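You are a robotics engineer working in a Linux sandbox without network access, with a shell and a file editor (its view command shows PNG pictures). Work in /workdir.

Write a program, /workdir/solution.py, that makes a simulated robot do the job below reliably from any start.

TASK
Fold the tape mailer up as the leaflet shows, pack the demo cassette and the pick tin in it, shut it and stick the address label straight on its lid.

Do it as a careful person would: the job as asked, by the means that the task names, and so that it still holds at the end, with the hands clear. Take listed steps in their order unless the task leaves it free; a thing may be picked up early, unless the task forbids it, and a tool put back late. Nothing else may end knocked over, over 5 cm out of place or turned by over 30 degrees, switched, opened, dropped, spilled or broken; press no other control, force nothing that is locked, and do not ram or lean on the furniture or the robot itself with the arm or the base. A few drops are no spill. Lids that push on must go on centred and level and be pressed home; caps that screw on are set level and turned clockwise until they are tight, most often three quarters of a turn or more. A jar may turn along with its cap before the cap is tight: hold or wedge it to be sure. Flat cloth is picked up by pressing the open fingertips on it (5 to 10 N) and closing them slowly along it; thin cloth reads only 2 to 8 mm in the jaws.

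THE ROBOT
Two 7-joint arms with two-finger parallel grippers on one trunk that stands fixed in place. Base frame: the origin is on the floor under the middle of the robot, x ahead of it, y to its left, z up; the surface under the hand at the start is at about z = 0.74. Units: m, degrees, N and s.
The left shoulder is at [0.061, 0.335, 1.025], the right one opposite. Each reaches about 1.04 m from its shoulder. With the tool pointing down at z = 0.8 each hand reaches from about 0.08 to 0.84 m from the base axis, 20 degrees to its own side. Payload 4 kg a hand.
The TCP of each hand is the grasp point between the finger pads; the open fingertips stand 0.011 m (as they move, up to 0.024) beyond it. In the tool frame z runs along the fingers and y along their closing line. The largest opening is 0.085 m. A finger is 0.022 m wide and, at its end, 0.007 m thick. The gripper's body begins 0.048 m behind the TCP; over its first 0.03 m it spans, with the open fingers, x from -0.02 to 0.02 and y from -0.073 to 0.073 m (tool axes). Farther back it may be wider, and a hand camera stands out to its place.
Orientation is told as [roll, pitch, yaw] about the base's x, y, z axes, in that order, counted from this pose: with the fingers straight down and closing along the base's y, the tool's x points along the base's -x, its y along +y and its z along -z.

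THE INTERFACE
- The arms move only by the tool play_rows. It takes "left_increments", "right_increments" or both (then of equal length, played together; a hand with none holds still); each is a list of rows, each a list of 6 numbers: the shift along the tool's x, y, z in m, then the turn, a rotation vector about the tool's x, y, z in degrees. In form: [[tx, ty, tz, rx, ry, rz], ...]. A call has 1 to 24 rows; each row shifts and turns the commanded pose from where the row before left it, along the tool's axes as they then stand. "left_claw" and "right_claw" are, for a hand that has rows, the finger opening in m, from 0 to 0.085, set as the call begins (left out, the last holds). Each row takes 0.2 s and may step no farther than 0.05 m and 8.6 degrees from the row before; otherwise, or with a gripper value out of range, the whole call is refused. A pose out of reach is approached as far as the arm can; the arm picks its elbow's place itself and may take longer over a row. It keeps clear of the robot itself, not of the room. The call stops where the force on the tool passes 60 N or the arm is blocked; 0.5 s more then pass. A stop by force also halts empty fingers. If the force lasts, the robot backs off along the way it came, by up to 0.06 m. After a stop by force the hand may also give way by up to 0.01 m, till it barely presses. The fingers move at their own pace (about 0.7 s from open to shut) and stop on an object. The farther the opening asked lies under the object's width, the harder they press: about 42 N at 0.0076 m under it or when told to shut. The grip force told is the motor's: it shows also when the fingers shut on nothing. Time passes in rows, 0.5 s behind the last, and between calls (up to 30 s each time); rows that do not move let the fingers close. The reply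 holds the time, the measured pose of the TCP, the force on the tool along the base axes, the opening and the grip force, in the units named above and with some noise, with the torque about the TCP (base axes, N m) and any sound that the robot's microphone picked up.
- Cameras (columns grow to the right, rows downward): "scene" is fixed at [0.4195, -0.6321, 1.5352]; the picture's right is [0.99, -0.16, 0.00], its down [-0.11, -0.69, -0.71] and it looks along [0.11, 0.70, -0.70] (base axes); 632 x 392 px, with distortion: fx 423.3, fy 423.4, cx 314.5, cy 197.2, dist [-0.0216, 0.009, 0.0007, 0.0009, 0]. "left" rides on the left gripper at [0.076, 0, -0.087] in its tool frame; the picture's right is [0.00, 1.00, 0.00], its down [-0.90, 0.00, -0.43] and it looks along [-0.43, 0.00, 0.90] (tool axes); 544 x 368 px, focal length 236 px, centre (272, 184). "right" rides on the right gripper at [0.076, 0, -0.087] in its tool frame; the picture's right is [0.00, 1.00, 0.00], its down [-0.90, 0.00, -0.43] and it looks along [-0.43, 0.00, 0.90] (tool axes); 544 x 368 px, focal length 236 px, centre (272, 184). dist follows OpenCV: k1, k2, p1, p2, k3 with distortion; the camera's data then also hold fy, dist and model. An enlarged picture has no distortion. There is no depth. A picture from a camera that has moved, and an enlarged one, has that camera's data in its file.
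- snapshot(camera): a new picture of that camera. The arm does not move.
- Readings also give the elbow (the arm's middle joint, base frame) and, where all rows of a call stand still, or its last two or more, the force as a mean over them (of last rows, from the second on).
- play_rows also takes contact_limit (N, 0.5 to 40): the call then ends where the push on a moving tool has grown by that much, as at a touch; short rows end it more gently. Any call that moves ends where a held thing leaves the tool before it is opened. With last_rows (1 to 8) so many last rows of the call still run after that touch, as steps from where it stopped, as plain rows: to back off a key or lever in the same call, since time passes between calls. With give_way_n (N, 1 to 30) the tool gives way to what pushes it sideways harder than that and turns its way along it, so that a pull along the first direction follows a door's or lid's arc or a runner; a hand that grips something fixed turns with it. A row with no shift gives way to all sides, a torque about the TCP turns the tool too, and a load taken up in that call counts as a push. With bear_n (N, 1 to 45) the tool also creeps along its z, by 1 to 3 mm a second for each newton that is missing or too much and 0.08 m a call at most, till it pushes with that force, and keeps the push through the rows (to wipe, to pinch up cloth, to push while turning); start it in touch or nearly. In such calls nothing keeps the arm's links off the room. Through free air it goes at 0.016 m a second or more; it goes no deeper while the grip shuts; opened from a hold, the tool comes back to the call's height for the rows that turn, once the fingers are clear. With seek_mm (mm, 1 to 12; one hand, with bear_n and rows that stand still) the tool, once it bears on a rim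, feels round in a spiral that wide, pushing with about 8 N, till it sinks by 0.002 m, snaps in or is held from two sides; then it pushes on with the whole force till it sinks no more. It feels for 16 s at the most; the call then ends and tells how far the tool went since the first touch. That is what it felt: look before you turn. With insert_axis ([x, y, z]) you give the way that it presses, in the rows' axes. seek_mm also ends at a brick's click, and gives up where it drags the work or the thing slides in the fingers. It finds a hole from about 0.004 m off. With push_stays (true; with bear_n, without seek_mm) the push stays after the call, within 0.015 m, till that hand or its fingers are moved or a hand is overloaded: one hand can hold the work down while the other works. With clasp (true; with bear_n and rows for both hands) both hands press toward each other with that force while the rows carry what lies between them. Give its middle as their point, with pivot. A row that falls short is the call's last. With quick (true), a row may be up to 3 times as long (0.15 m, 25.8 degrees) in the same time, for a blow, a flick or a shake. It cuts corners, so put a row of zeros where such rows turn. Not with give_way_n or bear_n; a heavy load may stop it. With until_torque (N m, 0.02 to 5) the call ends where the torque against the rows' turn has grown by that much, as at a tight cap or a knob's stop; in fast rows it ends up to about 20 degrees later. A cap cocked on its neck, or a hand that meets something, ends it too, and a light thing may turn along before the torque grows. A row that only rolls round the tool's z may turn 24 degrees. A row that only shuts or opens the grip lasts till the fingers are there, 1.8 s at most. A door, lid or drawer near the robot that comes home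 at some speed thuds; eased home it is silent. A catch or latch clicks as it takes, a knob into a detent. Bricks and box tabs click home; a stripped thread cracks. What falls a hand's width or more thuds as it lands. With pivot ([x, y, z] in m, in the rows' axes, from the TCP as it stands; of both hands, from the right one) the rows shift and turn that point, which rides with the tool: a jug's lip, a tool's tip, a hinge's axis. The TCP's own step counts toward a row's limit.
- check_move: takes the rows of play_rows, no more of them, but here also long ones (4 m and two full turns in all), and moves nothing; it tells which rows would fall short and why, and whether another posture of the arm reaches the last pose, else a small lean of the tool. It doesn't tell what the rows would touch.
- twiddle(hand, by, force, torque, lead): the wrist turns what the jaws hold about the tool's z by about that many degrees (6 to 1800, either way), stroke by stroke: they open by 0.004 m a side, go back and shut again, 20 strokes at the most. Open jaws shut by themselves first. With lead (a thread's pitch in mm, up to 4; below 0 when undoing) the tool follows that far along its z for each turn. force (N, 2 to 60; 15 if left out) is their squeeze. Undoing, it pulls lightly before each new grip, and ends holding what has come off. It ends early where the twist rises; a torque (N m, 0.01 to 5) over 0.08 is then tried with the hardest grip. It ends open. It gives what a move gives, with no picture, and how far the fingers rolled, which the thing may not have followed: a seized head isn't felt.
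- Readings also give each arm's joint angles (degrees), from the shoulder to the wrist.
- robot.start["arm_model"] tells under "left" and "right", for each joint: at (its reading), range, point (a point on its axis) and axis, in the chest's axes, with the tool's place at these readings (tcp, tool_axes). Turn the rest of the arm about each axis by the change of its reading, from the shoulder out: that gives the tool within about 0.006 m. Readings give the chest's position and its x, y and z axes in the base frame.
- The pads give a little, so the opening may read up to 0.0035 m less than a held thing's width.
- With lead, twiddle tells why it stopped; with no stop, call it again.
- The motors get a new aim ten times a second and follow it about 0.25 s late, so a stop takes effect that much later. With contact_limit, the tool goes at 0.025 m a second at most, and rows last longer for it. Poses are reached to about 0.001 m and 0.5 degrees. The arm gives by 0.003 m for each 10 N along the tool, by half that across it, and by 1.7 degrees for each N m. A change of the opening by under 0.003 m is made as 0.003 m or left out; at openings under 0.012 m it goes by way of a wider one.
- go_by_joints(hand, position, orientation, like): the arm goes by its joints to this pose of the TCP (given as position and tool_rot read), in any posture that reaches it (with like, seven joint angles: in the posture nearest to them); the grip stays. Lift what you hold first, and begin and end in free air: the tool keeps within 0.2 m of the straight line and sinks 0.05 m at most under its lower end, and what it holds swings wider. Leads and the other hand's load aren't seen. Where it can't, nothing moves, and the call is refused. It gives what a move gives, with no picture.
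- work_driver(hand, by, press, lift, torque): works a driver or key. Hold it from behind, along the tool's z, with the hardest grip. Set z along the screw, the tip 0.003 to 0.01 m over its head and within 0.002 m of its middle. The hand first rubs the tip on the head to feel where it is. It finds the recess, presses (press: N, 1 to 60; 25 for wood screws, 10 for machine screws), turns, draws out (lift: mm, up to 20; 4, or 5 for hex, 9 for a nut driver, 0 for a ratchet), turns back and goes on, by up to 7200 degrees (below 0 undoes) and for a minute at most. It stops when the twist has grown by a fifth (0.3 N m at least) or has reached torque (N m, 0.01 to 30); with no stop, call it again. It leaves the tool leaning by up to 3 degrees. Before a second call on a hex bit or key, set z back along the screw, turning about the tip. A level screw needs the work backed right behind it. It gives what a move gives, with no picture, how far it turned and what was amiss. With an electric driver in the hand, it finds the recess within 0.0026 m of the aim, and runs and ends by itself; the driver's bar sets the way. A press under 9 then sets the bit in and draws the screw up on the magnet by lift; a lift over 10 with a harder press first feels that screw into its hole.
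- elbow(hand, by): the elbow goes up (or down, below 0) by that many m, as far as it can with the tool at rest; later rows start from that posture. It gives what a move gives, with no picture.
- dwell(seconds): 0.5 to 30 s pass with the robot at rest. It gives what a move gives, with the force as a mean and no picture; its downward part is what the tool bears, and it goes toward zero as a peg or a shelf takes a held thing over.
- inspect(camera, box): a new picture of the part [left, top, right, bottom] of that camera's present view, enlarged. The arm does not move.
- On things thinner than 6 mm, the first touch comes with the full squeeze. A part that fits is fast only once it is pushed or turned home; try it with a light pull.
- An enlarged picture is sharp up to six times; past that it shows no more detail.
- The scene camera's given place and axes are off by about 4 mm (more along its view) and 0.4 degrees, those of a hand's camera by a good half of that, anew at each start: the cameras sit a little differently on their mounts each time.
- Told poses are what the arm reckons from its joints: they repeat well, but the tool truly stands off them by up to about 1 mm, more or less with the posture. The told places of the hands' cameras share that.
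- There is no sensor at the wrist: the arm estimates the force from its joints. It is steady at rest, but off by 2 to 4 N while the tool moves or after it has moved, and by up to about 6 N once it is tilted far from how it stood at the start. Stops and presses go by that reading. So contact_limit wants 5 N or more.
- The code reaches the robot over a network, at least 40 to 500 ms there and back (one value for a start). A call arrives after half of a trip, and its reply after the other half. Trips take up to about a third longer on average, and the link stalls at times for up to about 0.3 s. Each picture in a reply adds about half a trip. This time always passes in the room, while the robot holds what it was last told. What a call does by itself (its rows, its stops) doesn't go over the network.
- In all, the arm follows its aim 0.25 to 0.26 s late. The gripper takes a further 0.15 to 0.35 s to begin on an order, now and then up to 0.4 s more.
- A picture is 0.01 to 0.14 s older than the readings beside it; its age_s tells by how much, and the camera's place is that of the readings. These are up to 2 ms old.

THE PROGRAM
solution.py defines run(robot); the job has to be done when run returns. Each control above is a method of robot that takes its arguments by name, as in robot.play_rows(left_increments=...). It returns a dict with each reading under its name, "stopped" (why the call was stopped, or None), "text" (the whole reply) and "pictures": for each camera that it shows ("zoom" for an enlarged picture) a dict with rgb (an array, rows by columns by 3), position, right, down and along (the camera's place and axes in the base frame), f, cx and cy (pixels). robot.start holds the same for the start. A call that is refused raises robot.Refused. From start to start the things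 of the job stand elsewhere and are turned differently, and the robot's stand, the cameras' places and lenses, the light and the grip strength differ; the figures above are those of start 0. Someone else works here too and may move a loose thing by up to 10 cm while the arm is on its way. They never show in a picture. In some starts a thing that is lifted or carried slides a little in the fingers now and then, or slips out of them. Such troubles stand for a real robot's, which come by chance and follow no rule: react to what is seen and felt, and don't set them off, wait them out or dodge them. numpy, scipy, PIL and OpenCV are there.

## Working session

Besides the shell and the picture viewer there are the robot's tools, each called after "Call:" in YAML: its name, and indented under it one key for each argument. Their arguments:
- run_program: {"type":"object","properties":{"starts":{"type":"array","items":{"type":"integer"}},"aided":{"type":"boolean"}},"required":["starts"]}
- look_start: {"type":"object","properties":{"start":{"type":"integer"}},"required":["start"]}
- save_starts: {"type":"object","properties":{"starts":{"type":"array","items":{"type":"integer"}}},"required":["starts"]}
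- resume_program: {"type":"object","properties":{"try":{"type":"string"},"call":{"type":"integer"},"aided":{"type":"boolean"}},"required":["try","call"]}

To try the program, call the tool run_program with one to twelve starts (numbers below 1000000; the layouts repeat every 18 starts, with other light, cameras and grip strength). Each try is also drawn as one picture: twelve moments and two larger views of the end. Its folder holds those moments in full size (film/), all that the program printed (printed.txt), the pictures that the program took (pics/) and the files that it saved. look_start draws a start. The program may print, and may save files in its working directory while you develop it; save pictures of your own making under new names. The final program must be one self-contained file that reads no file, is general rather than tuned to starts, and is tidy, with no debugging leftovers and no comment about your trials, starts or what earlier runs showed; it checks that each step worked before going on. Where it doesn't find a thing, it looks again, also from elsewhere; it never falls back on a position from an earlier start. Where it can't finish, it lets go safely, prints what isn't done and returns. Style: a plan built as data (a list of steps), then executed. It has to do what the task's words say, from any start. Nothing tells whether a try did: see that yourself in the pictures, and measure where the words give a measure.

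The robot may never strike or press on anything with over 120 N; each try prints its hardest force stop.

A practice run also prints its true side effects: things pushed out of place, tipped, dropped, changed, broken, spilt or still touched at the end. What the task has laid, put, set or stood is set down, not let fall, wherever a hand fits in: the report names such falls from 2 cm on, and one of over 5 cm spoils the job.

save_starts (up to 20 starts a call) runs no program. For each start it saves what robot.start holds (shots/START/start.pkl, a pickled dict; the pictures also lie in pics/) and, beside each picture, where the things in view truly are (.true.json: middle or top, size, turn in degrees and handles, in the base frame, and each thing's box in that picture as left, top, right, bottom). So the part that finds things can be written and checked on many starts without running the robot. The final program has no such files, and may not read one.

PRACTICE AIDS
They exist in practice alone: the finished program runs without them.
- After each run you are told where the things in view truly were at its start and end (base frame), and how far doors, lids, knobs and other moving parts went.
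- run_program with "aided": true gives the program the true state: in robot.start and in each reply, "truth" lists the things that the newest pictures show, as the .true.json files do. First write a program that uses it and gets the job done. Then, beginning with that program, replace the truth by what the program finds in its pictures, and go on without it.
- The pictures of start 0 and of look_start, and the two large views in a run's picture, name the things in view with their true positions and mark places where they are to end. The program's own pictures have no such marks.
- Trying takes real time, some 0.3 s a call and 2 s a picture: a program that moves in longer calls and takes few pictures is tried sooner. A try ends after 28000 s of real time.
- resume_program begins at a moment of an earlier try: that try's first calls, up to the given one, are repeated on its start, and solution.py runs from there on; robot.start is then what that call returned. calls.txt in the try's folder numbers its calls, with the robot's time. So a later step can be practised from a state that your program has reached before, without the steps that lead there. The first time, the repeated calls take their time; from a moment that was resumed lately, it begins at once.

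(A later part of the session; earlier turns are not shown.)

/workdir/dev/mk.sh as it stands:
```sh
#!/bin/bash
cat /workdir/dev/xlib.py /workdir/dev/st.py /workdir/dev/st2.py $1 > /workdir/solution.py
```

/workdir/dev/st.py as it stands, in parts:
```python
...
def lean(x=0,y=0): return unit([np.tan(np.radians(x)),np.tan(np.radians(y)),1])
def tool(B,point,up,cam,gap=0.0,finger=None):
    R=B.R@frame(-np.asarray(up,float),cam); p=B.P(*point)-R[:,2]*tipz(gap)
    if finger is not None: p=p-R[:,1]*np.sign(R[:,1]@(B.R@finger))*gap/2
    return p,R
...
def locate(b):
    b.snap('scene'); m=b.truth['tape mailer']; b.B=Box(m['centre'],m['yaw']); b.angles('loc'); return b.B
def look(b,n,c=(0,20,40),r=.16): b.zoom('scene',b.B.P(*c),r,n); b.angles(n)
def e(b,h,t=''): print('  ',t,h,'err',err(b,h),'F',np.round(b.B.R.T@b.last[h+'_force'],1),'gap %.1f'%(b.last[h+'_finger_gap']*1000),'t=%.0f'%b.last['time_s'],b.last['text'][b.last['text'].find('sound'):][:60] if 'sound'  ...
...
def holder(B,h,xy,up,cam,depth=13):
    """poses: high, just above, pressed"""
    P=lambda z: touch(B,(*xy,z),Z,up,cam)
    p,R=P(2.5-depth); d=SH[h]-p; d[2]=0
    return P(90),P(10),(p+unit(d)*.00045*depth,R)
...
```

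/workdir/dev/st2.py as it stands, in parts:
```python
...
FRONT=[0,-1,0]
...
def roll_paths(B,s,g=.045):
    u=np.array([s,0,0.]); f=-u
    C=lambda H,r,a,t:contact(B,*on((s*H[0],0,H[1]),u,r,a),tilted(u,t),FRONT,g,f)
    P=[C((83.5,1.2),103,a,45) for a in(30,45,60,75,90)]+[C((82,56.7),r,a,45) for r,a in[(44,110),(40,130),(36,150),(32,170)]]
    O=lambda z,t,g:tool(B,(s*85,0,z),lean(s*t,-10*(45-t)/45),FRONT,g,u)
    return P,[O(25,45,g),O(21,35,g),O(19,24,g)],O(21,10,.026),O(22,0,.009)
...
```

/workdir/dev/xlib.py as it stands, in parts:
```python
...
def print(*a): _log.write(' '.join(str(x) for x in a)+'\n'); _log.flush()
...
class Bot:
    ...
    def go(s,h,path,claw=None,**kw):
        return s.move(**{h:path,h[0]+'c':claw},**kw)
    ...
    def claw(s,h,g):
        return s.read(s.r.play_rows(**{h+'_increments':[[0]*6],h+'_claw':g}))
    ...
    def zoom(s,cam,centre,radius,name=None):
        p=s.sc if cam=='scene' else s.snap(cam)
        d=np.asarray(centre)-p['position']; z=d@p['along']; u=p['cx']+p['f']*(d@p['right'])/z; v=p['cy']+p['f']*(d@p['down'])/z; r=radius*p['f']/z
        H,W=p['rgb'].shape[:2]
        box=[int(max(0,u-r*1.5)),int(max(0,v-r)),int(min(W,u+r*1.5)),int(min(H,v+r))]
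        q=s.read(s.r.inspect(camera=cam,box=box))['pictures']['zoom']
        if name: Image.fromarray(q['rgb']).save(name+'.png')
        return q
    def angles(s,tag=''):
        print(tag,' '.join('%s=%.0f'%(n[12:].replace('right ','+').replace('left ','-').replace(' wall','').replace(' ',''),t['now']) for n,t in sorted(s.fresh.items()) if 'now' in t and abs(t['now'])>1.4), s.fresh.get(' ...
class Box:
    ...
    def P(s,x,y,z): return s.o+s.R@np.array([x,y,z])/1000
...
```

```bash
cd /workdir/dev; cat st.py; echo ------; cat st2.py; echo -----; cat e23.py; echo ----; cat e14.py
```

```text
SIDE={'left':1,'right':-1}; OTHER={'left':'right','right':'left'}
DOWN=np.diag([1.,-1.,-1.])
def lean(x=0,y=0): return unit([np.tan(np.radians(x)),np.tan(np.radians(y)),1])
def tool(B,point,up,cam,gap=0.0,finger=None):
    R=B.R@frame(-np.asarray(up,float),cam); p=B.P(*point)-R[:,2]*tipz(gap)
    if finger is not None: p=p-R[:,1]*np.sign(R[:,1]@(B.R@finger))*gap/2
    return p,R
def upright(p,az): return np.array(p,float),Rz(az)@DOWN
def locate(b):
    b.snap('scene'); m=b.truth['tape mailer']; b.B=Box(m['centre'],m['yaw']); b.angles('loc'); return b.B
def look(b,n,c=(0,20,40),r=.16): b.zoom('scene',b.B.P(*c),r,n); b.angles(n)
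def e(b,h,t=''): print('  ',t,h,'err',err(b,h),'F',np.round(b.B.R.T@b.last[h+'_force'],1),'gap %.1f'%(b.last[h+'_finger_gap']*1000),'t=%.0f'%b.last['time_s'],b.last['text'][b.last['text'].find('sound'):][:60] if 'sound' in b.last['text'] else '')
def unwind(b,az):
    paths={}
    for h in SIDE:
        a0=-SIDE[h]*180*np.sign(b.last[h+'_joint angles'][6]); p0=b.cmd[h][0]; p1=np.array([.45,SIDE[h]*.33,1.0])
        paths[h]=[upright(p0+(p1-p0)*k/4,a0+(az[h]-a0)*k/4) for k in range(1,5)]
    b.move(**paths,v=.045,w=8.5); b.st('unwound',q=1)
def drag(b,h,path,az0):
    x,y,a0=path[0]; z=.7425+tipz(.085)
    b.go(h,[upright([x,y,.85],az0),upright([x,y,z+.012],az0)],v=.045,claw=.085)
    b.go(h,upright([x,y,z-.007],az0),v=.008); e(b,h,'press')
    b.go(h,[upright([x,y,z-.007],az0+a-a0) for x,y,a in path[1:]],v=.015,w=6); e(b,h,'dragged')
    x,y,a=path[-1]
    b.go(h,[upright([x,y,z+.01],az0+a-a0)],v=.01)
def arc(hinge,r,t): return np.array([hinge[0]+r*cs(t),hinge[1]+r*sn(t)])
Z=np.array([0,0,1.])
SH={'left':np.array([.061,.335,1.025]),'right':np.array([.061,-.335,1.025])}
def v3(a): return np.array([*a,0.][:3],float)
def tilted(u,t): return unit(v3(u))*sn(t)+Z*cs(t)
def touch(B,point,n,up,cam):
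    R=frame(-np.asarray(up,float),cam); n=np.asarray(n,float)
    return tool(B,v3(point)+n*(11*abs(n@R[:,0])+6.5*abs(n@R[:,1])),up,cam)
def holder(B,h,xy,up,cam,depth=13):
    """poses: high, just above, pressed"""
    P=lambda z: touch(B,(*xy,z),Z,up,cam)
    p,R=P(2.5-depth); d=SH[h]-p; d[2]=0
    return P(90),P(10),(p+unit(d)*.00045*depth,R)
class Flap:
    def __init__(s,B,hinge,u,L,cam): s.B,s.H,s.u,s.L,s.cam=B,v3(hinge),v3(u),L,cam
    def jaw(s,a,z,t,g): return tool(s.B,s.H+s.u*a+Z*z,tilted(s.u,t),s.cam,g,s.u)
    def tip(s,a,z,t): return tool(s.B,s.H+s.u*a+Z*z,tilted(s.u,t),s.cam)
    def across(s,b,h): return (s.B.R.T@(b.pose(h)[0]-b.cmd[h][0]))@s.u*1000
def lift(b,h,F,hold,upto=70,g=.04,t=8):
    o=OTHER[h]; L=F.L
    b.move(**{h:[F.jaw(L+7,90,t,g),F.jaw(L+7,9,t,g)],o:list(hold[:2]),h[0]+'c':g,o[0]+'c':0},v=.045); 
    b.move(**{h:F.jaw(L+7,-.7,t,g),o:hold[2]},v=.006); e(b,o,'hold'); e(b,h,'down')
    b.go(h,F.jaw(L-5,-.7,t,g),v=.003); e(b,h,'in')
    d=F.across(b,h); shift=float(np.clip(d-3.7,-3,3))
    path=[]
    for a in [2,4,7,10,14,18,24,30]+list(range(40,upto+1,10)):
        i=np.interp(a,[0,30,60],[5,4,1.5]); dz=np.interp(a,[30,90],[3,5])
        path.append(F.jaw(shift+L*cs(a)-i-(dz-3)*sn(t),2.3+L*sn(a)-dz,t,g))
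    b.go(h,path); e(b,h,'lifted')
def overfold(b,h,F,upto,t=15,g=.04,rest=30):
    L=F.L; r=L-13
    b.go(h,[F.jaw(L+14,L*sn(rest)+6,8,g),F.jaw(L+14,L*sn(rest)+32,8,g)],v=.03)
    b.go(h,[F.tip(L+22,L*sn(rest)+32,t),F.tip(L+22,L*sn(rest)+32,t),F.tip(L+22,L*sn(rest)+25,t),F.tip(L+20,13,t)],claw=0,v=.02)
    def A(a): return touch(F.B,F.H+F.u*r*cs(a)+Z*(1.2+r*sn(a)),F.u*sn(a)-Z*cs(a),tilted(F.u,t),F.cam) if a>=90 else F.tip(r*cs(a)+10,r*sn(a),t)
    angles=[*range(35,upto,12),upto]
    b.go(h,[A(a) for a in angles]); e(b,h,'over')
    return [A(a) for a in angles[::-2] if a>70]+[F.tip(28,r+4,t),F.tip(28,L+20,t)]
def unhold(b,h,hold,path=()):
    path=list(path); n=max(2,len(path))
    b.move(**{h:[hold[1]]+[hold[0]]*(n-1),**({OTHER[h]:path} if path else {})},v=.045)
def away(B,h,y=0): return tool(B,(SIDE[h]*170,y,170),lean(SIDE[h]*20,0),[0,-1,0])
------
TIP=np.array([(x,y,z) for x,y,z in[(8,6.5,0),(11,6.5,-4),(11,13,-6.5)]])
def contact(B,point,n,up,cam,gap=0.0,finger=None):
    """fingertip (closed pair, or the one on the 'finger' side) touching the plane through point with normal n"""
    R=frame(-np.asarray(up,float),cam); n=unit(n); m=-n@R
    if finger is None: off=max(TIP@[abs(m[0]),abs(m[1]),m[2]])
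    else:
        out=np.sign(R[:,1]@finger)*m[1]
        off=max(TIP@[abs(m[0]),max(out,0),m[2]])
    return tool(B,v3(point)+n*(off+1.25),up,cam,gap,None if finger is None else np.asarray(finger,float))
def on(hinge,u,r,a):
    """point and outer normal of a flap lifted by a"""
    u=v3(u); return v3(hinge)+u*r*cs(a)+Z*r*sn(a),u*sn(a)-Z*cs(a)
FRONT=[0,-1,0]
def back_path(B,h):
    s=SIDE[h]; u=np.array([0,1.,0]); cam=[s,0,0]; g=.04
    return [contact(B,*on((0,49,1.2),u,r,a),tilted(u,t),cam,g,u) for r,a,t in[(190,100,8),(175,110,10),(150,120,14),(120,130,16),(100,138,16),(100,144,16)]]
def ear_pose(B,s,q,a,wall,r=31,z=24,tilt=42,fw=0):
    """q=-1 front ear, +1 back ear"""
    up_w=np.array([0,q*cs(wall),sn(wall)]); inn=np.array([0,-q*sn(wall),cs(wall)]); x=np.array([s,0,0.])
    p=np.array([s*80,q*49,1.2])+up_w*z+(x*cs(a)+inn*sn(a))*r
    return contact(B,p,x*sn(a)-inn*cs(a),lean(s*tilt,fw),FRONT)
def roll_paths(B,s,g=.045):
    u=np.array([s,0,0.]); f=-u
    C=lambda H,r,a,t:contact(B,*on((s*H[0],0,H[1]),u,r,a),tilted(u,t),FRONT,g,f)
    P=[C((83.5,1.2),103,a,45) for a in(30,45,60,75,90)]+[C((82,56.7),r,a,45) for r,a in[(44,110),(40,130),(36,150),(32,170)]]
    O=lambda z,t,g:tool(B,(s*85,0,z),lean(s*t,-10*(45-t)/45),FRONT,g,u)
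    return P,[O(25,45,g),O(21,35,g),O(19,24,g)],O(21,10,.026),O(22,0,.009)
def ang(b,t=''): b.snap('left'); b.snap('right'); b.angles(t)
def back_wall(b):
    h,o='right','left'; B=b.B; u=np.array([0,1.,0]); cam=[-1,0,0]
    F=Flap(B,(0,49),(0,1),198.6,cam); hold=holder(B,o,(168,0),lean(35,0),FRONT)
    b.move(left=tool(B,(168,0,150),lean(35,0),FRONT),right=F.jaw(205,120,8,.04),v=.045,lc=0,rc=.04)
    lift(b,h,F,hold,upto=70)
    b.go(h,[F.jaw(130,150,8,.04),F.jaw(185,135,8,.04),F.jaw(190,160,8,.04)]); 
    b.go(h,[F.tip(205,160,12)]*4+[F.tip(212,90,18),F.tip(212,40,22)],claw=0); look(b,'a',(0,50,60),.2)
    A=lambda r,a:contact(B,*on((0,49,1.2),u,r,a),tilted(u,12),cam) if a>=100 else F.tip(r*cs(a)+7,r*sn(a),np.interp(a,[40,90],[22,12]))
    P=[A(183,a) for a in [13,20,*range(30,120,10)]]+[A(170,120),A(150,128),A(125,135),A(100,141),A(90,147)]
    b.go(h,P); e(b,h,'back'); look(b,'b',(0,0,60),.2)
    b.go(h,A(85,156)); e(b,h,'back+'); look(b,'b2',(0,0,60),.2)
    b.go(h,[P[-3],P[-4],P[-5],A(183,100),A(183,80),A(186,68),F.tip(95,190,12),F.tip(100,230,12)]); unhold(b,o,hold,[tool(B,(-100,140,230),lean(-10,0),[-1,-.5,0]),tool(B,(-170,130,230),lean(-20,0),[-1,-1,0])]); look(b,'c',(0,0,60),.2)
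def side(b,h,lk=True):
    s=SIDE[h]; B=b.B; u=np.array([s,0,0.]); g=.045; y=-4
    LK=lambda n:look(b,n+str(s),(s*70,0,50),.12) if lk else None
    y=-24; g1=.03; t=10; L=114.5; F=Flap(B,(s*83.5,y),(s,0),L,FRONT)
    b.go(h,[F.jaw(L+7,80,t,g1),F.jaw(L+7,9,t,g1)],claw=g1,v=.045)
    b.go(h,F.jaw(L+7,-.7,t,g1),v=.006); b.go(h,F.jaw(L-6,-.5,t,g1),v=.004); e(b,h,'in')
    shift=float(np.clip(F.across(b,h)-4.2,-3,3))
    J=lambda q,i,dz=1:F.jaw(shift+57+57.5*cs(q)-i,57.5*sn(q)-dz,t,g1)
    b.go(h,[J(q,6) for q in(4,8,14,22,30,38,45)]+[J(52,6,2),J(60,5,5),J(70,3,10),J(80,1,21)]); LK('f')
    G=lambda r,p:tool(B,(s*(83.5+60*cs(r)+35*cs(p)),y,1.2+60*sn(r)+35*sn(p)),tilted(u,90-p),FRONT)
    b.go(h,[G(1,80)]*3,claw=0); e(b,h,'pinch')
    b.go(h,[G(r,80+r*.3) for r in range(10,81,10)]); e(b,h,'raised'); LK('g')
    P,Q,c,d=roll_paths(B,s)
    up=lambda P,d,dz=0:(P[0]-P[1][:,2]*d+Z*dz,P[1])
    U=lambda x,z,t:tool(B,(s*x,-2,z),tilted(u,t),FRONT,g,-u)
    b.go(h,[G(70,98),G(58,90),G(48,80),up(G(45,75),.04),U(170,115,15),U(168,68,22)],claw=g); LK('h')
    b.go(h,[U(83.5+95*cs(a)+10,95*sn(a),np.interp(a,[45,90],[22,42])) for a in(54,66,78,90,100)]); LK('i')
    b.go(h,P[6:]); e(b,h,'over'); LK('j')
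    b.go(h,Q); e(b,h,'down'); LK('k')
    b.go(h,[c,c],claw=.026); e(b,h,'26'); LK('l')
    b.go(h,[d,d,d],claw=.004); e(b,h,'shut'); LK('m')
    b.go(h,[d,d],claw=.035); b.go(h,[up(d,.06),tool(B,(s*170,-20,130),lean(s*30,0),FRONT)]); LK('n')
def carry(b,h,p1):
    s=SIDE[h]; B=locate(b); w=b.truth['tape mailer front wall']['now']
    G=lambda B,z,y=-49: tool(B,(24,y,z),Z,[s,0,0],.0)
    y=-49-35*cs(w)
    b.go(h,[G(B,110,y),G(B,75,y),G(B,26,y+2)],claw=.05,v=.04); b.go(h,[G(B,26)]*3,claw=0); e(b,h,'pinch')
    m=b.truth['tape mailer']; p0=np.array([*m['centre'][:2],m['yaw']])
    b.go(h,[G(Box(q[:2],q[2]),26.5) for q in np.linspace(p0,p1,5)[1:]],w=8,v=.02)
    B=Box(p1[:2],p1[2]); b.go(h,[G(B,26,-52)]*3,claw=.04); b.go(h,G(B,100,-54)); return locate(b)
-----
def run(robot):
    b=Bot(robot); B=locate(b); h='left'; o='right'; u=np.array([0,-1.,0]); cam=[1,0,0]
    hold=holder(B,o,(-120,0),lean(-35,0),FRONT)
    F=Flap(B,(24,-49),(0,-1),55.5,cam)
    b.move(left=[F.tip(45,90,10)]*3+[F.tip(45,90,10),F.tip(42,38,10)],right=[tool(B,(-170,0,150),lean(-35,0),FRONT),hold[0],hold[0],hold[1],hold[2]],lc=0,rc=0,v=.03)
    A=lambda a:contact(B,*on((24,-49,1.2),u,45,a),tilted(u,10),cam)
    def rest(n): b.go(h,[A(120),A(95),A(80),A(65)]); look(b,n,(0,-40,20),.1)
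    for n,top,wait in(('a',146,0),('b',146,15),('c',165,0),('d',180,0),('e',192,0)):
        b.go(h,[A(a) for a in(80,95,110,125,140,top)]); e(b,h,n); look(b,n+'0',(0,-40,20),.1)
        if wait: b.read(b.r.dwell(seconds=wait))
        rest(n+'1')
----
def run(robot):
    b=Bot(robot); B=locate(b); h='left'; o='right'; s=SIDE[h]
    side=B.R.T@[0,-s,0]
    F=Flap(B,(s*0+24,-49),(0,-1),55.5,[-s,0,0])
    d=unit(np.array([0,1,0])+1.5*side); hold=holder(B,o,(20,32),tilted(d,35),[0,1,0] if 0 else np.cross(Z,d)*s)
    lift(b,h,F,hold); look(b,'a',(0,-40,20),.12)
    back=overfold(b,h,F,145); look(b,'b',(0,-40,20),.12)
    b.go(h,back); look(b,'c',(0,-40,20),.12)
    B=locate(b)
    def G(B,z): return tool(B,(24,-49-5,z),Z,[-s,0,0],.0)
    def G2(B,z): return tool(B,(24,-49,z),Z,[-s,0,0],.0)
    b.go(h,[G(B,75),G(B,75),G(B,75),G(B,24)],claw=.045,v=.02)
    b.go(h,[G2(B,24)]*3,claw=0); e(b,h,'pinch')
    b.go(o,[hold[1],hold[0],upright([.45,-.3,.95],0)],v=.045)
    m=b.truth['tape mailer']; p0=np.array([*m['centre'][:2],m['yaw']]); p1=np.array([.53,.04,90])
    b.go(h,[G2(Box(q[:2],q[2]),24.5) for q in np.linspace(p0,p1,9)[1:]],w=8,v=.02); e(b,h,'carried'); b.st(q=1)
    b.go(h,[G2(Box(p1[:2],90),24)]*3,claw=.04); b.go(h,G2(Box(p1[:2],90),100)); B=locate(b); look(b,'d',r=.25)
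```

```bash
cd /workdir; ls; ls start0/pics; ls runs; ls runs/032_start9 runs/032_start9/pics | head -60; cat dev/col.py; cat dev/c1.py; cat runs/032_start9/log.txt
```

```text
dev
geo.py
pics
runs
shots
solution.py
start0
000_left.json
000_left.png
000_right.json
000_right.png
000_scene.json
000_scene.png
002_start15
003_start6
004_start8
005_start8
006_start8
007_start8
008_start14
009_start14
010_start14
011_start14
012_start14
013_start14
014_start26
014_start8
015_start9
016_start9
017_start9
018_start9
019_start9
020_start9
021_start9
022_start9
023_start9
024_start9
025_start9
026_start9
027_start9
028_start9
029_start9
030_start9
031_start9
032_start9
runs/032_start9:
a0.png
a1.png
b0.png
b1.png
c0.png
c1.png
calls.txt
d0.png
d1.png
e0.png
e1.png
film
film.png
log.txt
pics
printed.txt
solution.py

runs/032_start9/pics:
032_scene.json
032_scene.png
033_scene.json
033_scene.png
038_zoom.json
038_zoom.png
041_zoom.json
041_zoom.png
043_zoom.json
043_zoom.png
047_zoom.json
047_zoom.png
049_zoom.json
049_zoom.png
052_zoom.json
052_zoom.png
054_zoom.json
054_zoom.png
056_zoom.json
056_zoom.png
059_zoom.json
059_zoom.png
061_zoom.json
061_zoom.png
import numpy as np
from scipy.spatial import cKDTree
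from scipy.spatial.transform import Rotation as Rot
import cv2
def _tipz(g): return float(np.interp(g,[0,20,40,60,75,85],[24,23.5,21.8,18.5,14.5,11]))
def _box(x0,x1,y0,y1,z0,z1,s=4):
    ax=[np.linspace(a,b,max(2,int(abs(b-a)/s)+2)) for a,b in((x0,x1),(y0,y1),(z0,z1))]
    G=np.stack(np.meshgrid(*ax,indexing='ij'),-1); m=np.ones(G.shape[:3],bool); m[1:-1,1:-1,1:-1]=0
    return G[m]
_c={}
def hand(g):
    g=round(g)
    if g in _c: return _c[g]
    t=_tipz(g); F=[];P=[]
    for s in(1,-1):
        F+=[_box(-11,11,s*g/2,s*(g/2+6.5),t-37.5,t,2.5),_box(-11,11,s*g/2,s*(g/2+13),t-40,t-6.5,2.5)]
        yo=61+12*g/85; zo=-64+10*g/85
        for k in np.linspace(0,1,14):
            y=(g/2+13)*(1-k)+yo*k; z=(t-40)*(1-k)+zo*k; w=14 if z>-35 else 19.5
            P.append(_box(-w,w,s*(y-22),s*y,z-2,z+1))
        P.append(_box(-19.5,19.5,0,s*yo,zo-8,zo))
    P+=[_box(-19.5,19.5,-41,41,-103,-48),_box(62,97,-21,21,-116,-84),_box(30,62,-15,15,-121,-105),_box(-52,-30,-20,20,-121,-84),_box(30,77,-46,46,-166,-140)]
    a=np.linspace(0,6.283,50)
    P+=[np.c_[r*np.cos(a),r*np.sin(a),np.full(50,z)] for z in np.arange(-95,-350,-6) for r in[37.5 if z>-130 else 46]]
    _c[g]=(np.vstack(F),np.vstack(P)); return _c[g]
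def _poly(v,s=2.5):
    v=np.array(v,float); lo,hi=v.min(0),v.max(0)
    G=np.stack(np.meshgrid(np.arange(lo[0],hi[0]+.1,s),np.arange(lo[1],hi[1]+.1,s)),-1).reshape(-1,2)
    G=G[[cv2.pointPolygonTest(v.astype('f4'),tuple(map(float,p)),False)>=0 for p in G]]
    E=np.vstack([np.linspace(a,b,int(np.linalg.norm(b-a)/s)+2) for a,b in zip(v,np.roll(v,-1,0))])
    G=np.vstack([G,E]); return np.c_[G,np.full(len(G),1.2)]
def _sym(h): return h+[(-x,y) for x,y in h[::-1]]
PAN={'base':(None,None,None,_poly(_sym([(83.5,-49),(83.5,49)]))),
 'front':('base',(0,-49),(0,-1),_poly(_sym([(80.5,-104.5),(80.5,-49)]))),
 'back':('base',(0,49),(0,1),_poly(_sym([(80.5,49),(80.5,104)]))),
 'lid':('back',(0,104),(0,1),_poly(_sym([(72.5,104),(72.5,199)]))),
 'tuck':('lid',(0,199),(0,1),_poly(_sym([(67.5,199),(67.5,228),(66,236),(62,242),(56,246),(48,247.6)])))}
for s,n in((1,'+'),(-1,'-')):
    m=lambda v,q=1:_poly([(s*x,q*y) for x,y in v])
    ear=[(80,52),(121,52),(125,56.5),(125,86),(100,101),(80,102)]
    PAN['fear'+n]=('front',(s*80,0),(s,0),m(ear,-1)); PAN['bear'+n]=('back',(s*80,0),(s,0),m(ear))
    PAN['out'+n]=('base',(s*83.5,0),(s,0),m([(83.5,49),(139,50.5),(139,-50.5),(83.5,-49)]))
    PAN['top'+n]=('out'+n,(s*139,0),(s,0),m([(139,46.5),(145.2,46.5),(145.2,-46.5),(139,-46.5)]))
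    PAN['in'+n]=('top'+n,(s*145.2,0),(s,0),m([(145.2,46.5),(198,43.5),(198,10),(201,8),(201,-8),(198,-10),(198,-43.5),(145.2,-46.5)]))
    PAN['wing'+n]=('lid',(s*72.5,0),(s,0),m([(72.5,106.5),(80,108),(86,111),(92,115),(100,123),(109,134),(118,147),(118,176),(72.5,192)]))
def place(n,P,A):
    while PAN[n][0]:
        par,h,u,_=PAN[n]; h=np.array([*h,1.2]); ax=np.cross([*u,0],[0,0,1])
        P=Rot.from_rotvec(ax*np.radians(A.get(n,0))).apply(P-h)+h; n=par
    return P
def cloud(A): return {n:place(n,PAN[n][3],A) for n in PAN}
def hpts(B,pose,g):
    p,R=pose; R=B.R.T@R; p=B.R.T@(p-B.o)*1000
    return [q@R.T+p for q in hand(g*1000)]
def clear(B,pose,g,A,lim=12):
    F,P=hpts(B,pose,g); out={}
    tf,tp=cKDTree(F),cKDTree(P)
    for n,c in cloud(A).items():
        a,b=tf.query(c)[0].min()-1.2,tp.query(c)[0].min()-1.2
        if a<lim: out['f:'+n]=int(round(a))
        if b<lim: out['H:'+n]=int(round(b))
    if P[:,2].min()<lim: out['H:table']=int(P[:,2].min())
    if F[:,2].min()<lim: out['f:table']=int(F[:,2].min())
    return out
def hh(B,p1,g1,p2,g2): return int(cKDTree(np.vstack(hpts(B,p1,g1))).query(np.vstack(hpts(B,p2,g2))[::2])[0].min())
def reach(h,pose): return round(float(np.linalg.norm(pose[0]-pose[1][:,2]*.309-np.array([.061,.335*(1 if h=='left' else -1),1.025]))),3)
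def draw(B,items,fn='/tmp/a.png',views=((0,2),(1,2),(0,1)),k=1.0):
    rows=[]
    for hands,A in items:
        row=[]
        for i,j in views:
            im=np.full((300,460,3),255,'u1'); c=np.vstack(list(cloud(A).values()))
            for P,col in [(np.vstack(hpts(B,p,g)),[(200,80,0),(0,150,0)][q]) for q,(p,g) in enumerate(hands)]+[(c,(0,90,200))]:
                u=(230+k*P[:,i]).astype(int); v=((280 if j==2 else 170)-k*P[:,j]).astype(int); m=(u>=0)&(u<460)&(v>=0)&(v<300); im[v[m],u[m]]=col
            row.append(im)
        rows.append(np.hstack(row))
    cv2.imwrite(fn,np.vstack(rows))
import os; os.chdir('/tmp')
exec(open('/workdir/dev/xlib.py').read().replace('def print','def _p')); exec(open('/workdir/dev/st.py').read()); exec(open('/workdir/dev/st2.py').read()); exec(open('/workdir/dev/col.py').read())
B=Box((.53,.04),90)
hold=holder(B,'left',(165,0),lean(35,0),FRONT)
print('back')
for p,a in zip(back_path(B,'right'),(100,110,120,130,138,144)):
    A=dict(front=74,back=a); print(a,clear(B,p,.04,A),clear(B,hold[1],0,A),hh(B,p,.04,hold[2],0),reach('right',p))
hold=holder(B,'right',(-52,-8),lean(-35,-5),FRONT); print(clear(B,hold[1],0,dict(front=74,back=77)),reach('right',hold[1]))
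for q,n in((-1,'fear+'),(1,'bear+')):
  for a,w in zip((-15,0,30,60,90,120,150),(76,80,90,86,78,72,68)):
    A={'front':74,'back':77,'fear+':81,n:max(a,0),'front' if q<0 else 'back':w}
    p=ear_pose(B,1,q,a,w,fw=-10 if q>0 else 0); print(n,a,clear(B,p,0,A),hh(B,p,0,hold[2],0),reach('left',p))
P,Q,c,d=roll_paths(B,1)
st=[(30,0,0),(45,0,0),(60,0,0),(75,0,0),(90,0,0),(92,18,0),(92,38,0),(92,58,0),(92,78,0),(90,90,5),(90,90,20),(90,90,40),(90,90,66),(90,90,90)]
it=[]
for p,g,(a,b,c_) in zip(P+Q+[c,d],[.045]*12+[.026,.009],st):
    A={'front':80,'back':80,'fear+':85,'bear+':85,'out+':a,'top+':b,'in+':c_}; print((a,b,c_),clear(B,p,g,A,8),hh(B,p,g,hold[2],0)); it.append(([(p,g),(hold[1],0)],A))
draw(B,[it[4],it[8],it[11]])
loc front=74 [0.529, 0.039, 0.742] 90.0
   a left err [-0.1 -2.7  3.7] F [ 0.1 -5.   3.2] gap 0.0 t=52 
a0 front=138 -frontear=-4 +frontear=-3 [0.528, 0.039, 0.741] 90.0
a1 front=59 [0.528, 0.039, 0.741] 90.0
   b left err [ 0.2 -2.6  3.1] F [-0.4 -5.   1.8] gap 0.0 t=57 
b0 front=138 -frontear=-4 +frontear=-3 [0.527, 0.039, 0.741] 91.0
b1 front=82 [0.526, 0.039, 0.741] 91.0
   c left err [-0.2 -7.9 14.7] F [ 2.4 -6.3 19.5] gap 0.0 t=77 
c0 front=142 -frontear=-9 +frontear=-8 [0.526, 0.039, 0.741] 91.0
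c1 front=59 [0.526, 0.039, 0.741] 91.0
   d left err [ -0.3 -10.9  22.7] F [ 2.  -5.5 31.9] gap 0.0 t=82 
d0 front=145 -frontear=-12 +frontear=-11 [0.526, 0.039, 0.741] 91.0
d1 front=85 -frontear=-5 +frontear=-5 [0.526, 0.039, 0.741] 91.0
   e left err [ -1.5 -11.9  27.4] F [ 3.8 -6.  37.5] gap 0.0 t=87 
e0 front=146 -frontear=-16 +frontear=-16 [0.526, 0.039, 0.741] 91.0
e1 front=86 -frontear=-6 +frontear=-6 [0.526, 0.039, 0.741] 91.0
```

View /workdir/start0/pics/000_scene.png

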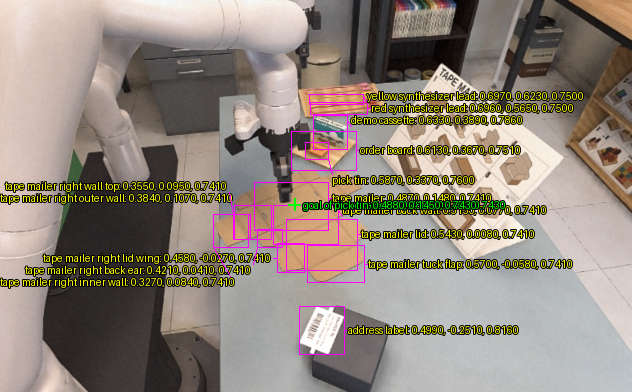

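```bash
cd /workdir/dev; python3 mont.py - 5 300 '/workdir/runs/032_start9/?0.png' '/workdir/runs/032_start9/?1.png'; cat mont.py; cat ../runs/032_start9/calls.txt | tail -45
```

```text
import sys,glob,os
from PIL import Image,ImageDraw
d=sorted(glob.glob('/workdir/runs/*'),key=os.path.getmtime)[-1] if sys.argv[1]=='-' else sys.argv[1]
cols=int(sys.argv[2]); W=int(sys.argv[3]); fs=[]
for a in sys.argv[4:]: fs+=sorted(glob.glob(d+'/'+a+'.png'))
H=int(W*0.65); M=Image.new('RGB',(W*cols,H*((len(fs)+cols-1)//cols)))
for i,f in enumerate(fs):
    im=Image.open(f).convert('RGB'); k=min(W/im.width,H/im.height); im=im.resize((int(im.width*k),int(im.height*k)),Image.LANCZOS)
    ImageDraw.Draw(im).text((3,3),os.path.basename(f)[:-4],fill=(255,255,0)); M.paste(im,(i%cols*W,i//cols*H))
if fs: M.save('/tmp/a.png'); print(d,len(fs))
4 7.5 s snapshot
5 7.8 s snapshot
6 11.1 s play_rows
7 12.7 s play_rows
8 14.2 s play_rows
9 17.3 s play_rows
10 17.6 s inspect
11 19.2 s play_rows
12 21.1 s play_rows
13 24.2 s play_rows
14 24.4 s inspect
15 26.8 s play_rows
16 27.0 s inspect
17 27.5 s snapshot
18 29.8 s play_rows
19 31.6 s play_rows
20 34.8 s play_rows
21 37.9 s play_rows
22 40.6 s play_rows
23 41.9 s play_rows
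24 42.2 s snapshot
25 42.6 s snapshot
26 48.2 s play_rows
27 50.6 s play_rows
28 52.5 s play_rows
29 52.7 s inspect
30 54.4 s play_rows
31 54.7 s inspect
32 56.9 s play_rows
33 57.1 s inspect
34 73.0 s dwell
35 74.6 s play_rows
36 74.8 s inspect
37 77.1 s play_rows
38 77.3 s inspect
39 79.3 s play_rows
40 79.5 s inspect
41 81.9 s play_rows
42 82.1 s inspect
43 84.1 s play_rows
44 84.5 s inspect
45 86.9 s play_rows
46 87.2 s inspect
47 89.1 s play_rows
48 89.3 s inspect
```

View /tmp/a.png

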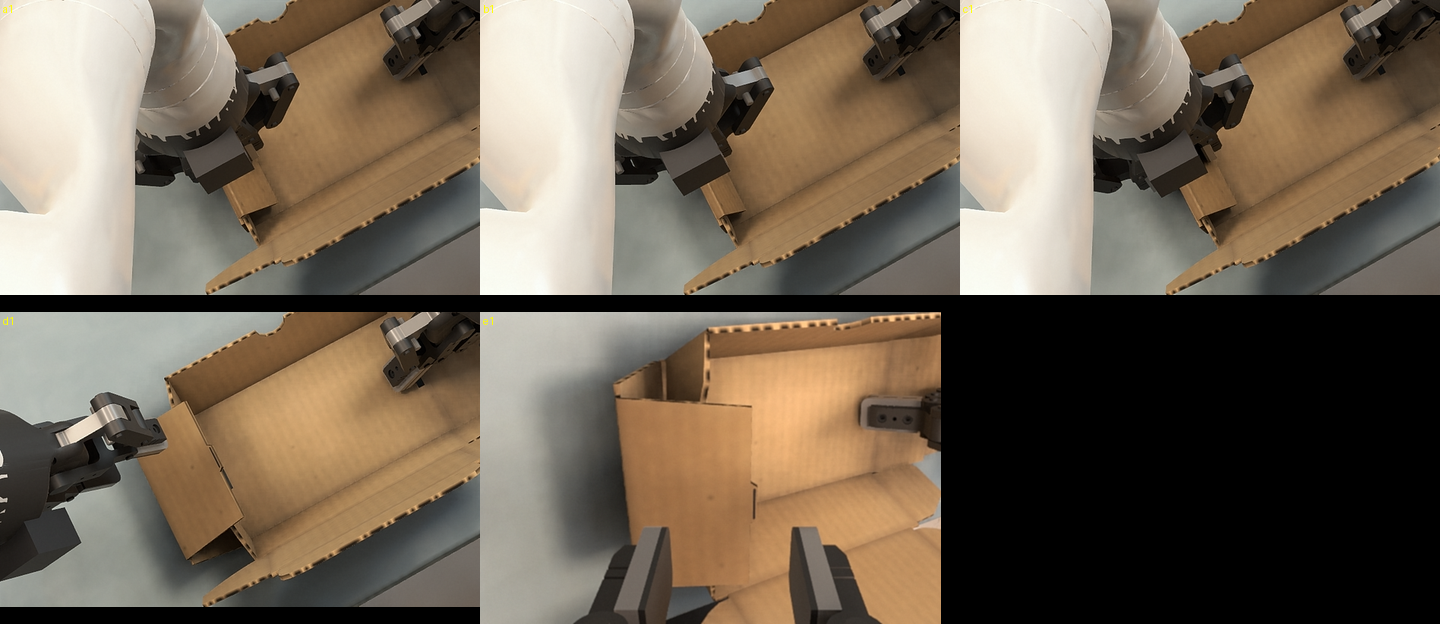

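```bash
cd /workdir/dev; python3 mont.py /workdir/runs/032_start9 5 300 '?0' '?1'
```

```text
/workdir/runs/032_start9 10
```

View /tmp/a.png

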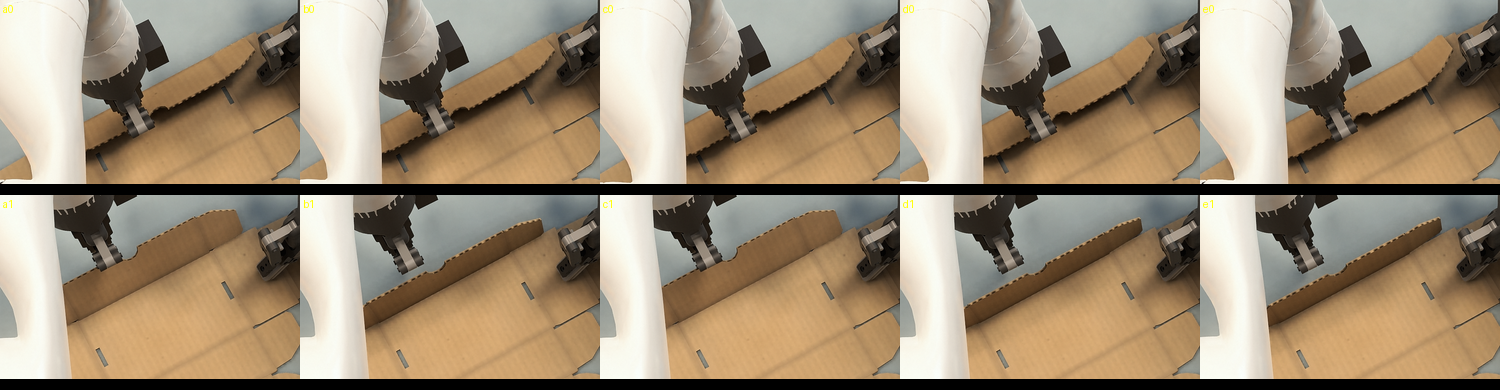

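```bash
cd /workdir/dev; python3 mont.py /workdir/runs/032_start9 2 640 'a0' 'a1' 'b0' 'b1'
```

```text
/workdir/runs/032_start9 4
```

View /tmp/a.png

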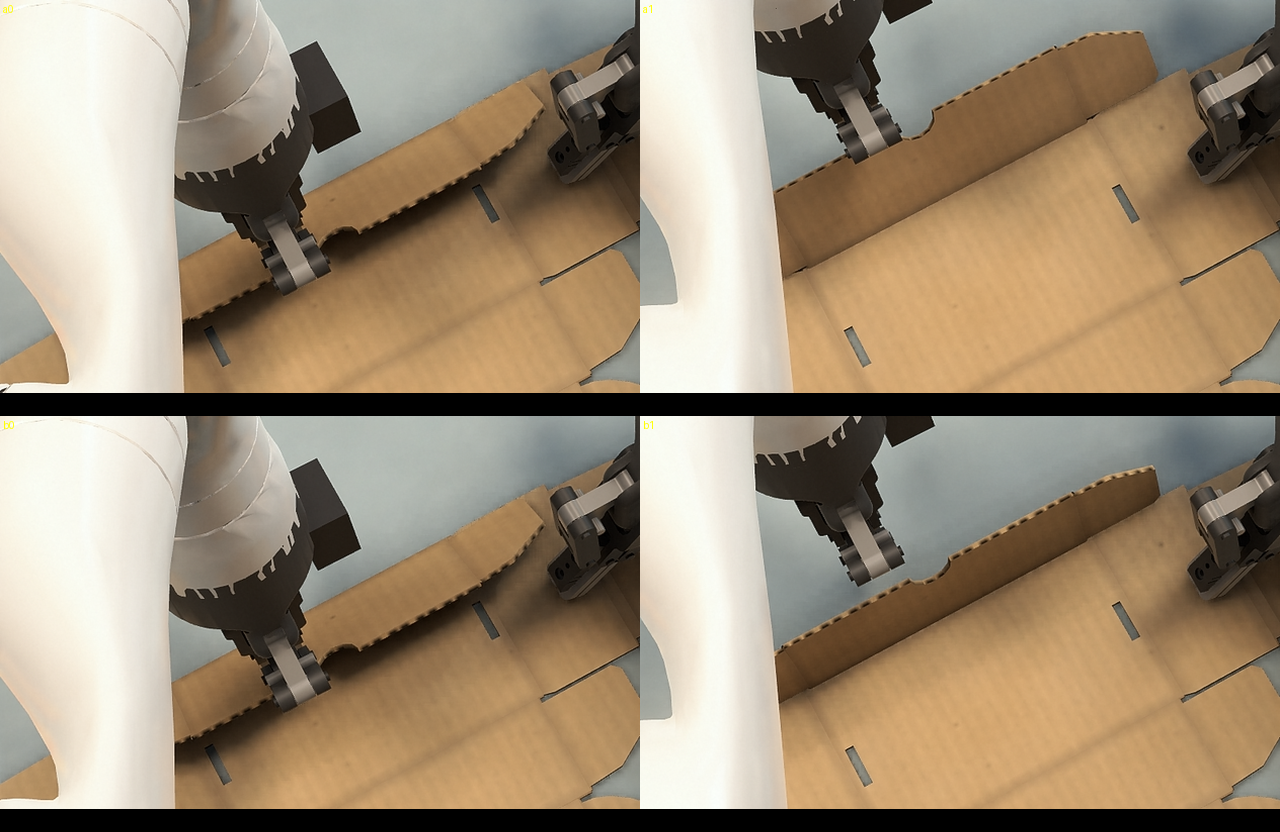

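```bash
cd /workdir/runs; cat 030_start9/log.txt | cut -c1-220; echo; cat 031_start9/log.txt | cut -c1-220; cat ../dev/e22.py; cat ../dev/e21.py; cat ../dev/e17.py; python3 - <<E
import json
t=json.load(open('/workdir/shots/9/'+[f for f in __import__('os').listdir('/workdir/shots/9') if f.endswith('true.json')][0])) if any(f.endswith('true.json') for f in __import__('os').listdir('/workdir/shots/9')) else None
print(t)
E
ls /workdir/shots/9 /workdir/shots/9/*
```

```text
loc back=68 front=68 lid=8 [0.42, 0.03, 0.741] 90.0
   in left err [ 4.5 -0.2  1.9] F [8.7 1.6 5.1] gap 31.6 t=118 
f1 back=68 front=68 +backear=80 +frontear=79 +inner=80 +walltop=6 [0.42, 0.029, 0.741] 90.0
   pinch left err [0.3 0.8 0.3] F [ 1.9  0.4 -0.1] gap 2.8 t=123 
   raised left err [-0.3  0.5  0.5] F [ 0.1 -0.5 -3.3] gap 2.8 t=125 
g1 back=68 front=68 +backear=85 +frontear=85 +inner=24 +outer=80 [0.42, 0.029, 0.742] 90.0
h1 back=68 front=68 +inner=38 +outer=38 [0.42, 0.029, 0.741] 90.0
i1 front=68 +backear=80 +frontear=80 +inner=58 +outer=69 +walltop=4 [0.42, 0.029, 0.741] 90.0
   over left err [-0.2  0.5  0.9] F [ 1.5 -0.7  1.9] gap 45.2 t=132 
j1 front=68 +backear=98 +frontear=98 +inner=78 +outer=93 +walltop=8 [0.42, 0.029, 0.741] 90.0
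   down left err [-0.5  0.7  0.7] F [0.3 0.9 0.2] gap 45.2 t=134 
k1 back=68 front=68 +backear=89 +frontear=89 +inner=115 +outer=89 +walltop=10 [0.42, 0.029, 0.741] 90.0
   26 left err [-1.5  1.3  0.9] F [-2.8  0.9  1.4] gap 28.8 t=136 
l1 back=68 front=68 +backear=90 +frontear=90 +inner=131 +outer=90 +walltop=16 [0.42, 0.03, 0.741] 90.0
TEXT stopped in row 3 (left hand): the held thing left the tool; the commanded pose is now the measured one
STOP stopped in row 3 (left hand): the held thing left the tool; the commanded p
   shut left err [0. 0. 0.] F [-1.  -0.1  0. ] gap 16.8 t=139 
m1 back=68 front=68 +backear=90 +frontear=90 +inner=124 +outer=90 +walltop=43 [0.42, 0.03, 0.742] 90.0
n1 back=68 front=68 lid=8 +inner=72 +walltop=22 [0.422, 0.035, 0.741] 89.0

loc back=68 front=68 +backear=90 +frontear=90 +inner=131 +outer=90 +walltop=16 [0.42, 0.03, 0.741] 90.0
TEXT stopped in row 2 (left hand): the held thing left the tool; the commanded pose is now the measured one
STOP stopped in row 2 (left hand): the held thing left the tool; the commanded p
   moved left err [-0.7  0.1  1.1] F [-4.8  0.1  2.8] gap 26.7 t=139 
a1 back=68 front=68 +backear=90 +frontear=90 +inner=128 +outer=90 +walltop=28 [0.421, 0.036, 0.741] 90.0
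   shut left err [2.3 0.  0.3] F [0.8 0.  3.9] gap 17.6 t=141 
time_s: 141.2
left_position: [0.4241, 0.1128, 0.7857]
left_tool_rot: [-0.4, -10.0, 179.8]
left_force: [0.0, 0.8, 3.9]
left_mean force: [-0.03, -2.1, 3.14]
left_wrist_torque: [0.47, -0.08, -0.2]
left_finger_gap: 0.0176
left_finger_force: 26.4
left_joint angles: [29.9, 41.7, 3.6, 100.7, -8.9, 47.3, -20.2]
left_elbow: [0.3048, 0.1949, 1.3393]
right_position: [0.4259, -0.0381, 0.7648]
right_tool_rot: [-35.6, -2.9, -177.6]
right_force: [1.1, -0.7, 2.5]
right_mean force: [1.07, -1.0, 2.59]
right_wrist_torque: [0.41, -0.14, 0.22]
right_finger_gap: 0.0
right_finger_force: 21.6
right_joint angles: [-8.1, 53.6, -35.6, 114.6, -31.0, 14.6, 17.5]
right_elbow: [0.3921, -0.384, 1.278]
left joints allow a turn about the tool's z of: [260.0, -200.0]
chest position: [-0.0001, -0.0002, 1.0248]
chest axes: [[1.0, 0.0, 0.0001], [0.0, 1.0, 0.0], [-0.0001, 0.0, 1.0]]
b1 back=68 front=68 +backear=90 +frontear=90 +inner=126 +outer=91 +walltop=41 [0.421, 0.037, 0.741] 90.0
   open left err [4.8 0.3 0.2] F [-1.   1.4  0.1] gap 35.1 t=144 
c1 back=68 front=68 +backear=89 +frontear=89 +inner=116 +outer=89 +walltop=42 [0.421, 0.037, 0.741] 90.0
d1 back=68 front=68 +inner=73 +walltop=25 [0.422, 0.038, 0.741] 90.0
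 back=68 front=68 +inner=73 +walltop=25 [0.422, 0.038, 0.741] 90.0
def run(robot):
    b=Bot(robot); B=locate(b); b.cmd['right']=holder(B,'right',(-52,-8),lean(-35,-5),FRONT)[2]
    h='left'; s=1; P,Q,c,d=roll_paths(B,s); LK=lambda n:look(b,n+str(s),(s*70,0,50),.1)
    b.go(h,d); e(b,h,'moved'); LK('a')
    b.claw(h,0); e(b,h,'shut'); print(b.last['text']); LK('b')
    b.claw(h,.035); e(b,h,'open'); LK('c')
    up=lambda P,d,dz=0:(P[0]-P[1][:,2]*d+Z*dz,P[1])
    b.go(h,[up(d,.06),tool(B,(s*120,-20,130),lean(s*30,0),FRONT)]); LK('d'); b.zoom('left',B.P(80,0,30),.08,'e1'); b.angles()
def run(robot):
    b=Bot(robot); B=locate(b); b.cmd['right']=holder(B,'right',(-52,-8),lean(-35,-5),FRONT)[2]
    side(b,'left')
def run(robot):
    b=Bot(robot); B=locate(b)
    back_wall(b); B=locate(b)
None
/workdir/shots/9/start.pkl

/workdir/shots/9:
pics
start.pkl

/workdir/shots/9/pics:
000_left.json
000_left.png
000_left.true.json
000_right.json
000_right.png
000_right.true.json
000_scene.json
000_scene.png
000_scene.true.json
```

```bash
cd /workdir/dev
cat > e24.py <<'E'
def run(robot):
    b=Bot(robot); B=locate(b); hold=holder(B,'right',(-52,-8),lean(-35,-5),FRONT); b.cmd['right']=hold[2]
    h='left'; s=1; P,Q,c,d=roll_paths(B,s); LK=lambda n:look(b,n+str(s),(s*70,0,50),.1)
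    dz=lambda P,z:(P[0]+Z*z/1000,P[1])
    b.claw(h,.03); b.go(h,dz(d,6)); e(b,h,'moved')
    b.claw(h,0); e(b,h,'shut'); print(b.last['left_finger_force']); LK('a')
    for i,z in enumerate((0,-6,-12)):
        b.go(h,dz(d,z),v=.003); e(b,h,'down'); print(b.last['left_finger_force']); LK('b%d'%i)
    b.claw(h,.03); e(b,h,'open'); LK('c')
    up=lambda P,d,dz=0:(P[0]-P[1][:,2]*d+Z*dz,P[1])
    b.go(h,[up(d,.06),tool(B,(s*120,-20,130),lean(s*30,0),FRONT)]); LK('d'); b.zoom('left',B.P(80,0,30),.08,'e1'); b.angles()
E
./mk.sh e24.py
```

```text
(no output)
```

Call:
resume_program:
  try: "030_start9"
  call: 80
  aided: true

```text
start 9: the program ran to its end; ended at 153 s after 18 calls; force stops 0; side effects: post box is still touched; picture: runs/033_start9/film.png
truly, at the start (base frame, m): tape mailer middle [0.494, 0.085, 0.741], turned 153.0 degrees; demo cassette middle [0.575, 0.369, 0.786], turned 9.0 degrees; tape mailer inside top [0.492, 0.082, 0.743], turned 153.0 degrees; pick tin middle [0.587, 0.3, 0.76], turned 9.0 degrees; address label middle [0.46, -0.27, 0.816], turned -75.0 degrees; order board middle [0.58, 0.339, 0.751], turned 9.0 degrees; tape mailer right front ear middle [0.438, 0.198, 0.741], turned to -0.0 degrees (shut 90.0, open 0.0); tape mailer front wall middle [0.529, 0.153, 0.741], turned to 0.0 degrees (shut 90.0, open 0.0); tape mailer lid middle [0.426, -0.05, 0.741], turned to -0.0 degrees (shut 90.0, open 0.0); tape mailer left lid wing middle [0.507, -0.091, 0.741], turned to 0.0 degrees (shut 90.0, open 0.0); tape mailer tuck flap middle [0.393, -0.113, 0.741], turned to -0.0 degrees (shut 90.0, open 0.0); tape mailer left front ear middle [0.618, 0.107, 0.741], turned to -0.0 degrees (shut 90.0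, open 0.0); label feeder middle [0.513, -0.256, 0.777], turned -75.0 degrees; tape mailer back wall middle [0.46, 0.017, 0.741], turned to -0.0 degrees (shut 90.0, open 0.0); tape mailer right outer wall middle [0.395, 0.136, 0.741], turned to -0.0 degrees (shut 90.0, open 0.0); tape mailer left back ear middle [0.55, -0.027, 0.741], turned to 0.0 degrees (shut 90.0, open 0.0)
truly, at the end (base frame, m): tape mailer middle [0.421, 0.032, 0.741], turned 90.0 degrees; demo cassette middle [0.575, 0.369, 0.786], turned 9.0 degrees; tape mailer inside top [0.417, 0.032, 0.743], turned 90.0 degrees; pick tin middle [0.587, 0.3, 0.76], turned 9.0 degrees; address label middle [0.46, -0.27, 0.816], turned -75.0 degrees; tape mailer left outer wall middle [0.42, -0.079, 0.742], turned to 0.5 degrees (shut 90.0, open 0.0); tape mailer left front ear middle [0.479, -0.07, 0.765], turned to -0.5 degrees (shut 90.0, open 0.0); tape mailer left back ear middle [0.361, -0.069, 0.766], turned to -0.6 degrees (shut 90.0, open 0.0); tape mailer left wall top middle [0.42, -0.11, 0.742], turned to -0.0 degrees (shut 90.0, open 0.0); tape mailer front wall middle [0.48, 0.031, 0.767], turned to 67.6 degrees (shut 90.0, open 0.0); tape mailer back wall middle [0.361, 0.032, 0.767], turned to 67.8 degrees (shut 90.0, open 0.0); tape mailer right inner wall middle [0.421, 0.126, 0.801], turned to 75.6 degrees (shut 90.0, open 0.0); tape mailer right wall top middle [0.422, 0.15, 0.788], turned to 31.0 degrees (shut 90.0, open 0.0); tape mailer left inner wall middle [0.42, -0.14, 0.742], turned to -0.0 degrees (shut 90.0, open 0.0); tape mailer left lid wing middle [0.339, -0.059, 0.839], turned to -0.4 degrees (shut 90.0, open 0.0); tape mailer right lid wing middle [0.341, 0.124, 0.839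], turned to 0.8 degrees (shut 90.0, open 0.0)
truly, parts that move: tape mailer right front ear turns from 90 (shut) to 0 (open) degrees: -0 at the start, -0 to 90 on the way, 89.2 at the end; tape mailer front wall turns from 90 (shut) to 0 (open) degrees: 0 at the start, 0 to 67.8 on the way, 67.6 at the end; tape mailer lid turns from 90 (shut) to 0 (open) degrees: -0 at the start, -0 to -0 on the way, -0 at the end; tape mailer left lid wing turns from 90 (shut) to 0 (open) degrees: 0 at the start, -0.4 to 0 on the way, -0.4 at the end; tape mailer tuck flap turns from 90 (shut) to 0 (open) degrees: -0 at the start, -0 to -0 on the way, -0 at the end; tape mailer left front ear turns from 90 (shut) to 0 (open) degrees: -0 at the start, -0.5 to -0 on the way, -0.5 at the end; tape mailer back wall turns from 90 (shut) to 0 (open) degrees: -0 at the start, -0 to 68.3 on the way, 67.8 at the end; tape mailer right outer wall turns from 90 (shut) to 0 (open) degrees: -0 at the start, -0 to 90.6 on the way, 89.4 at the end
```

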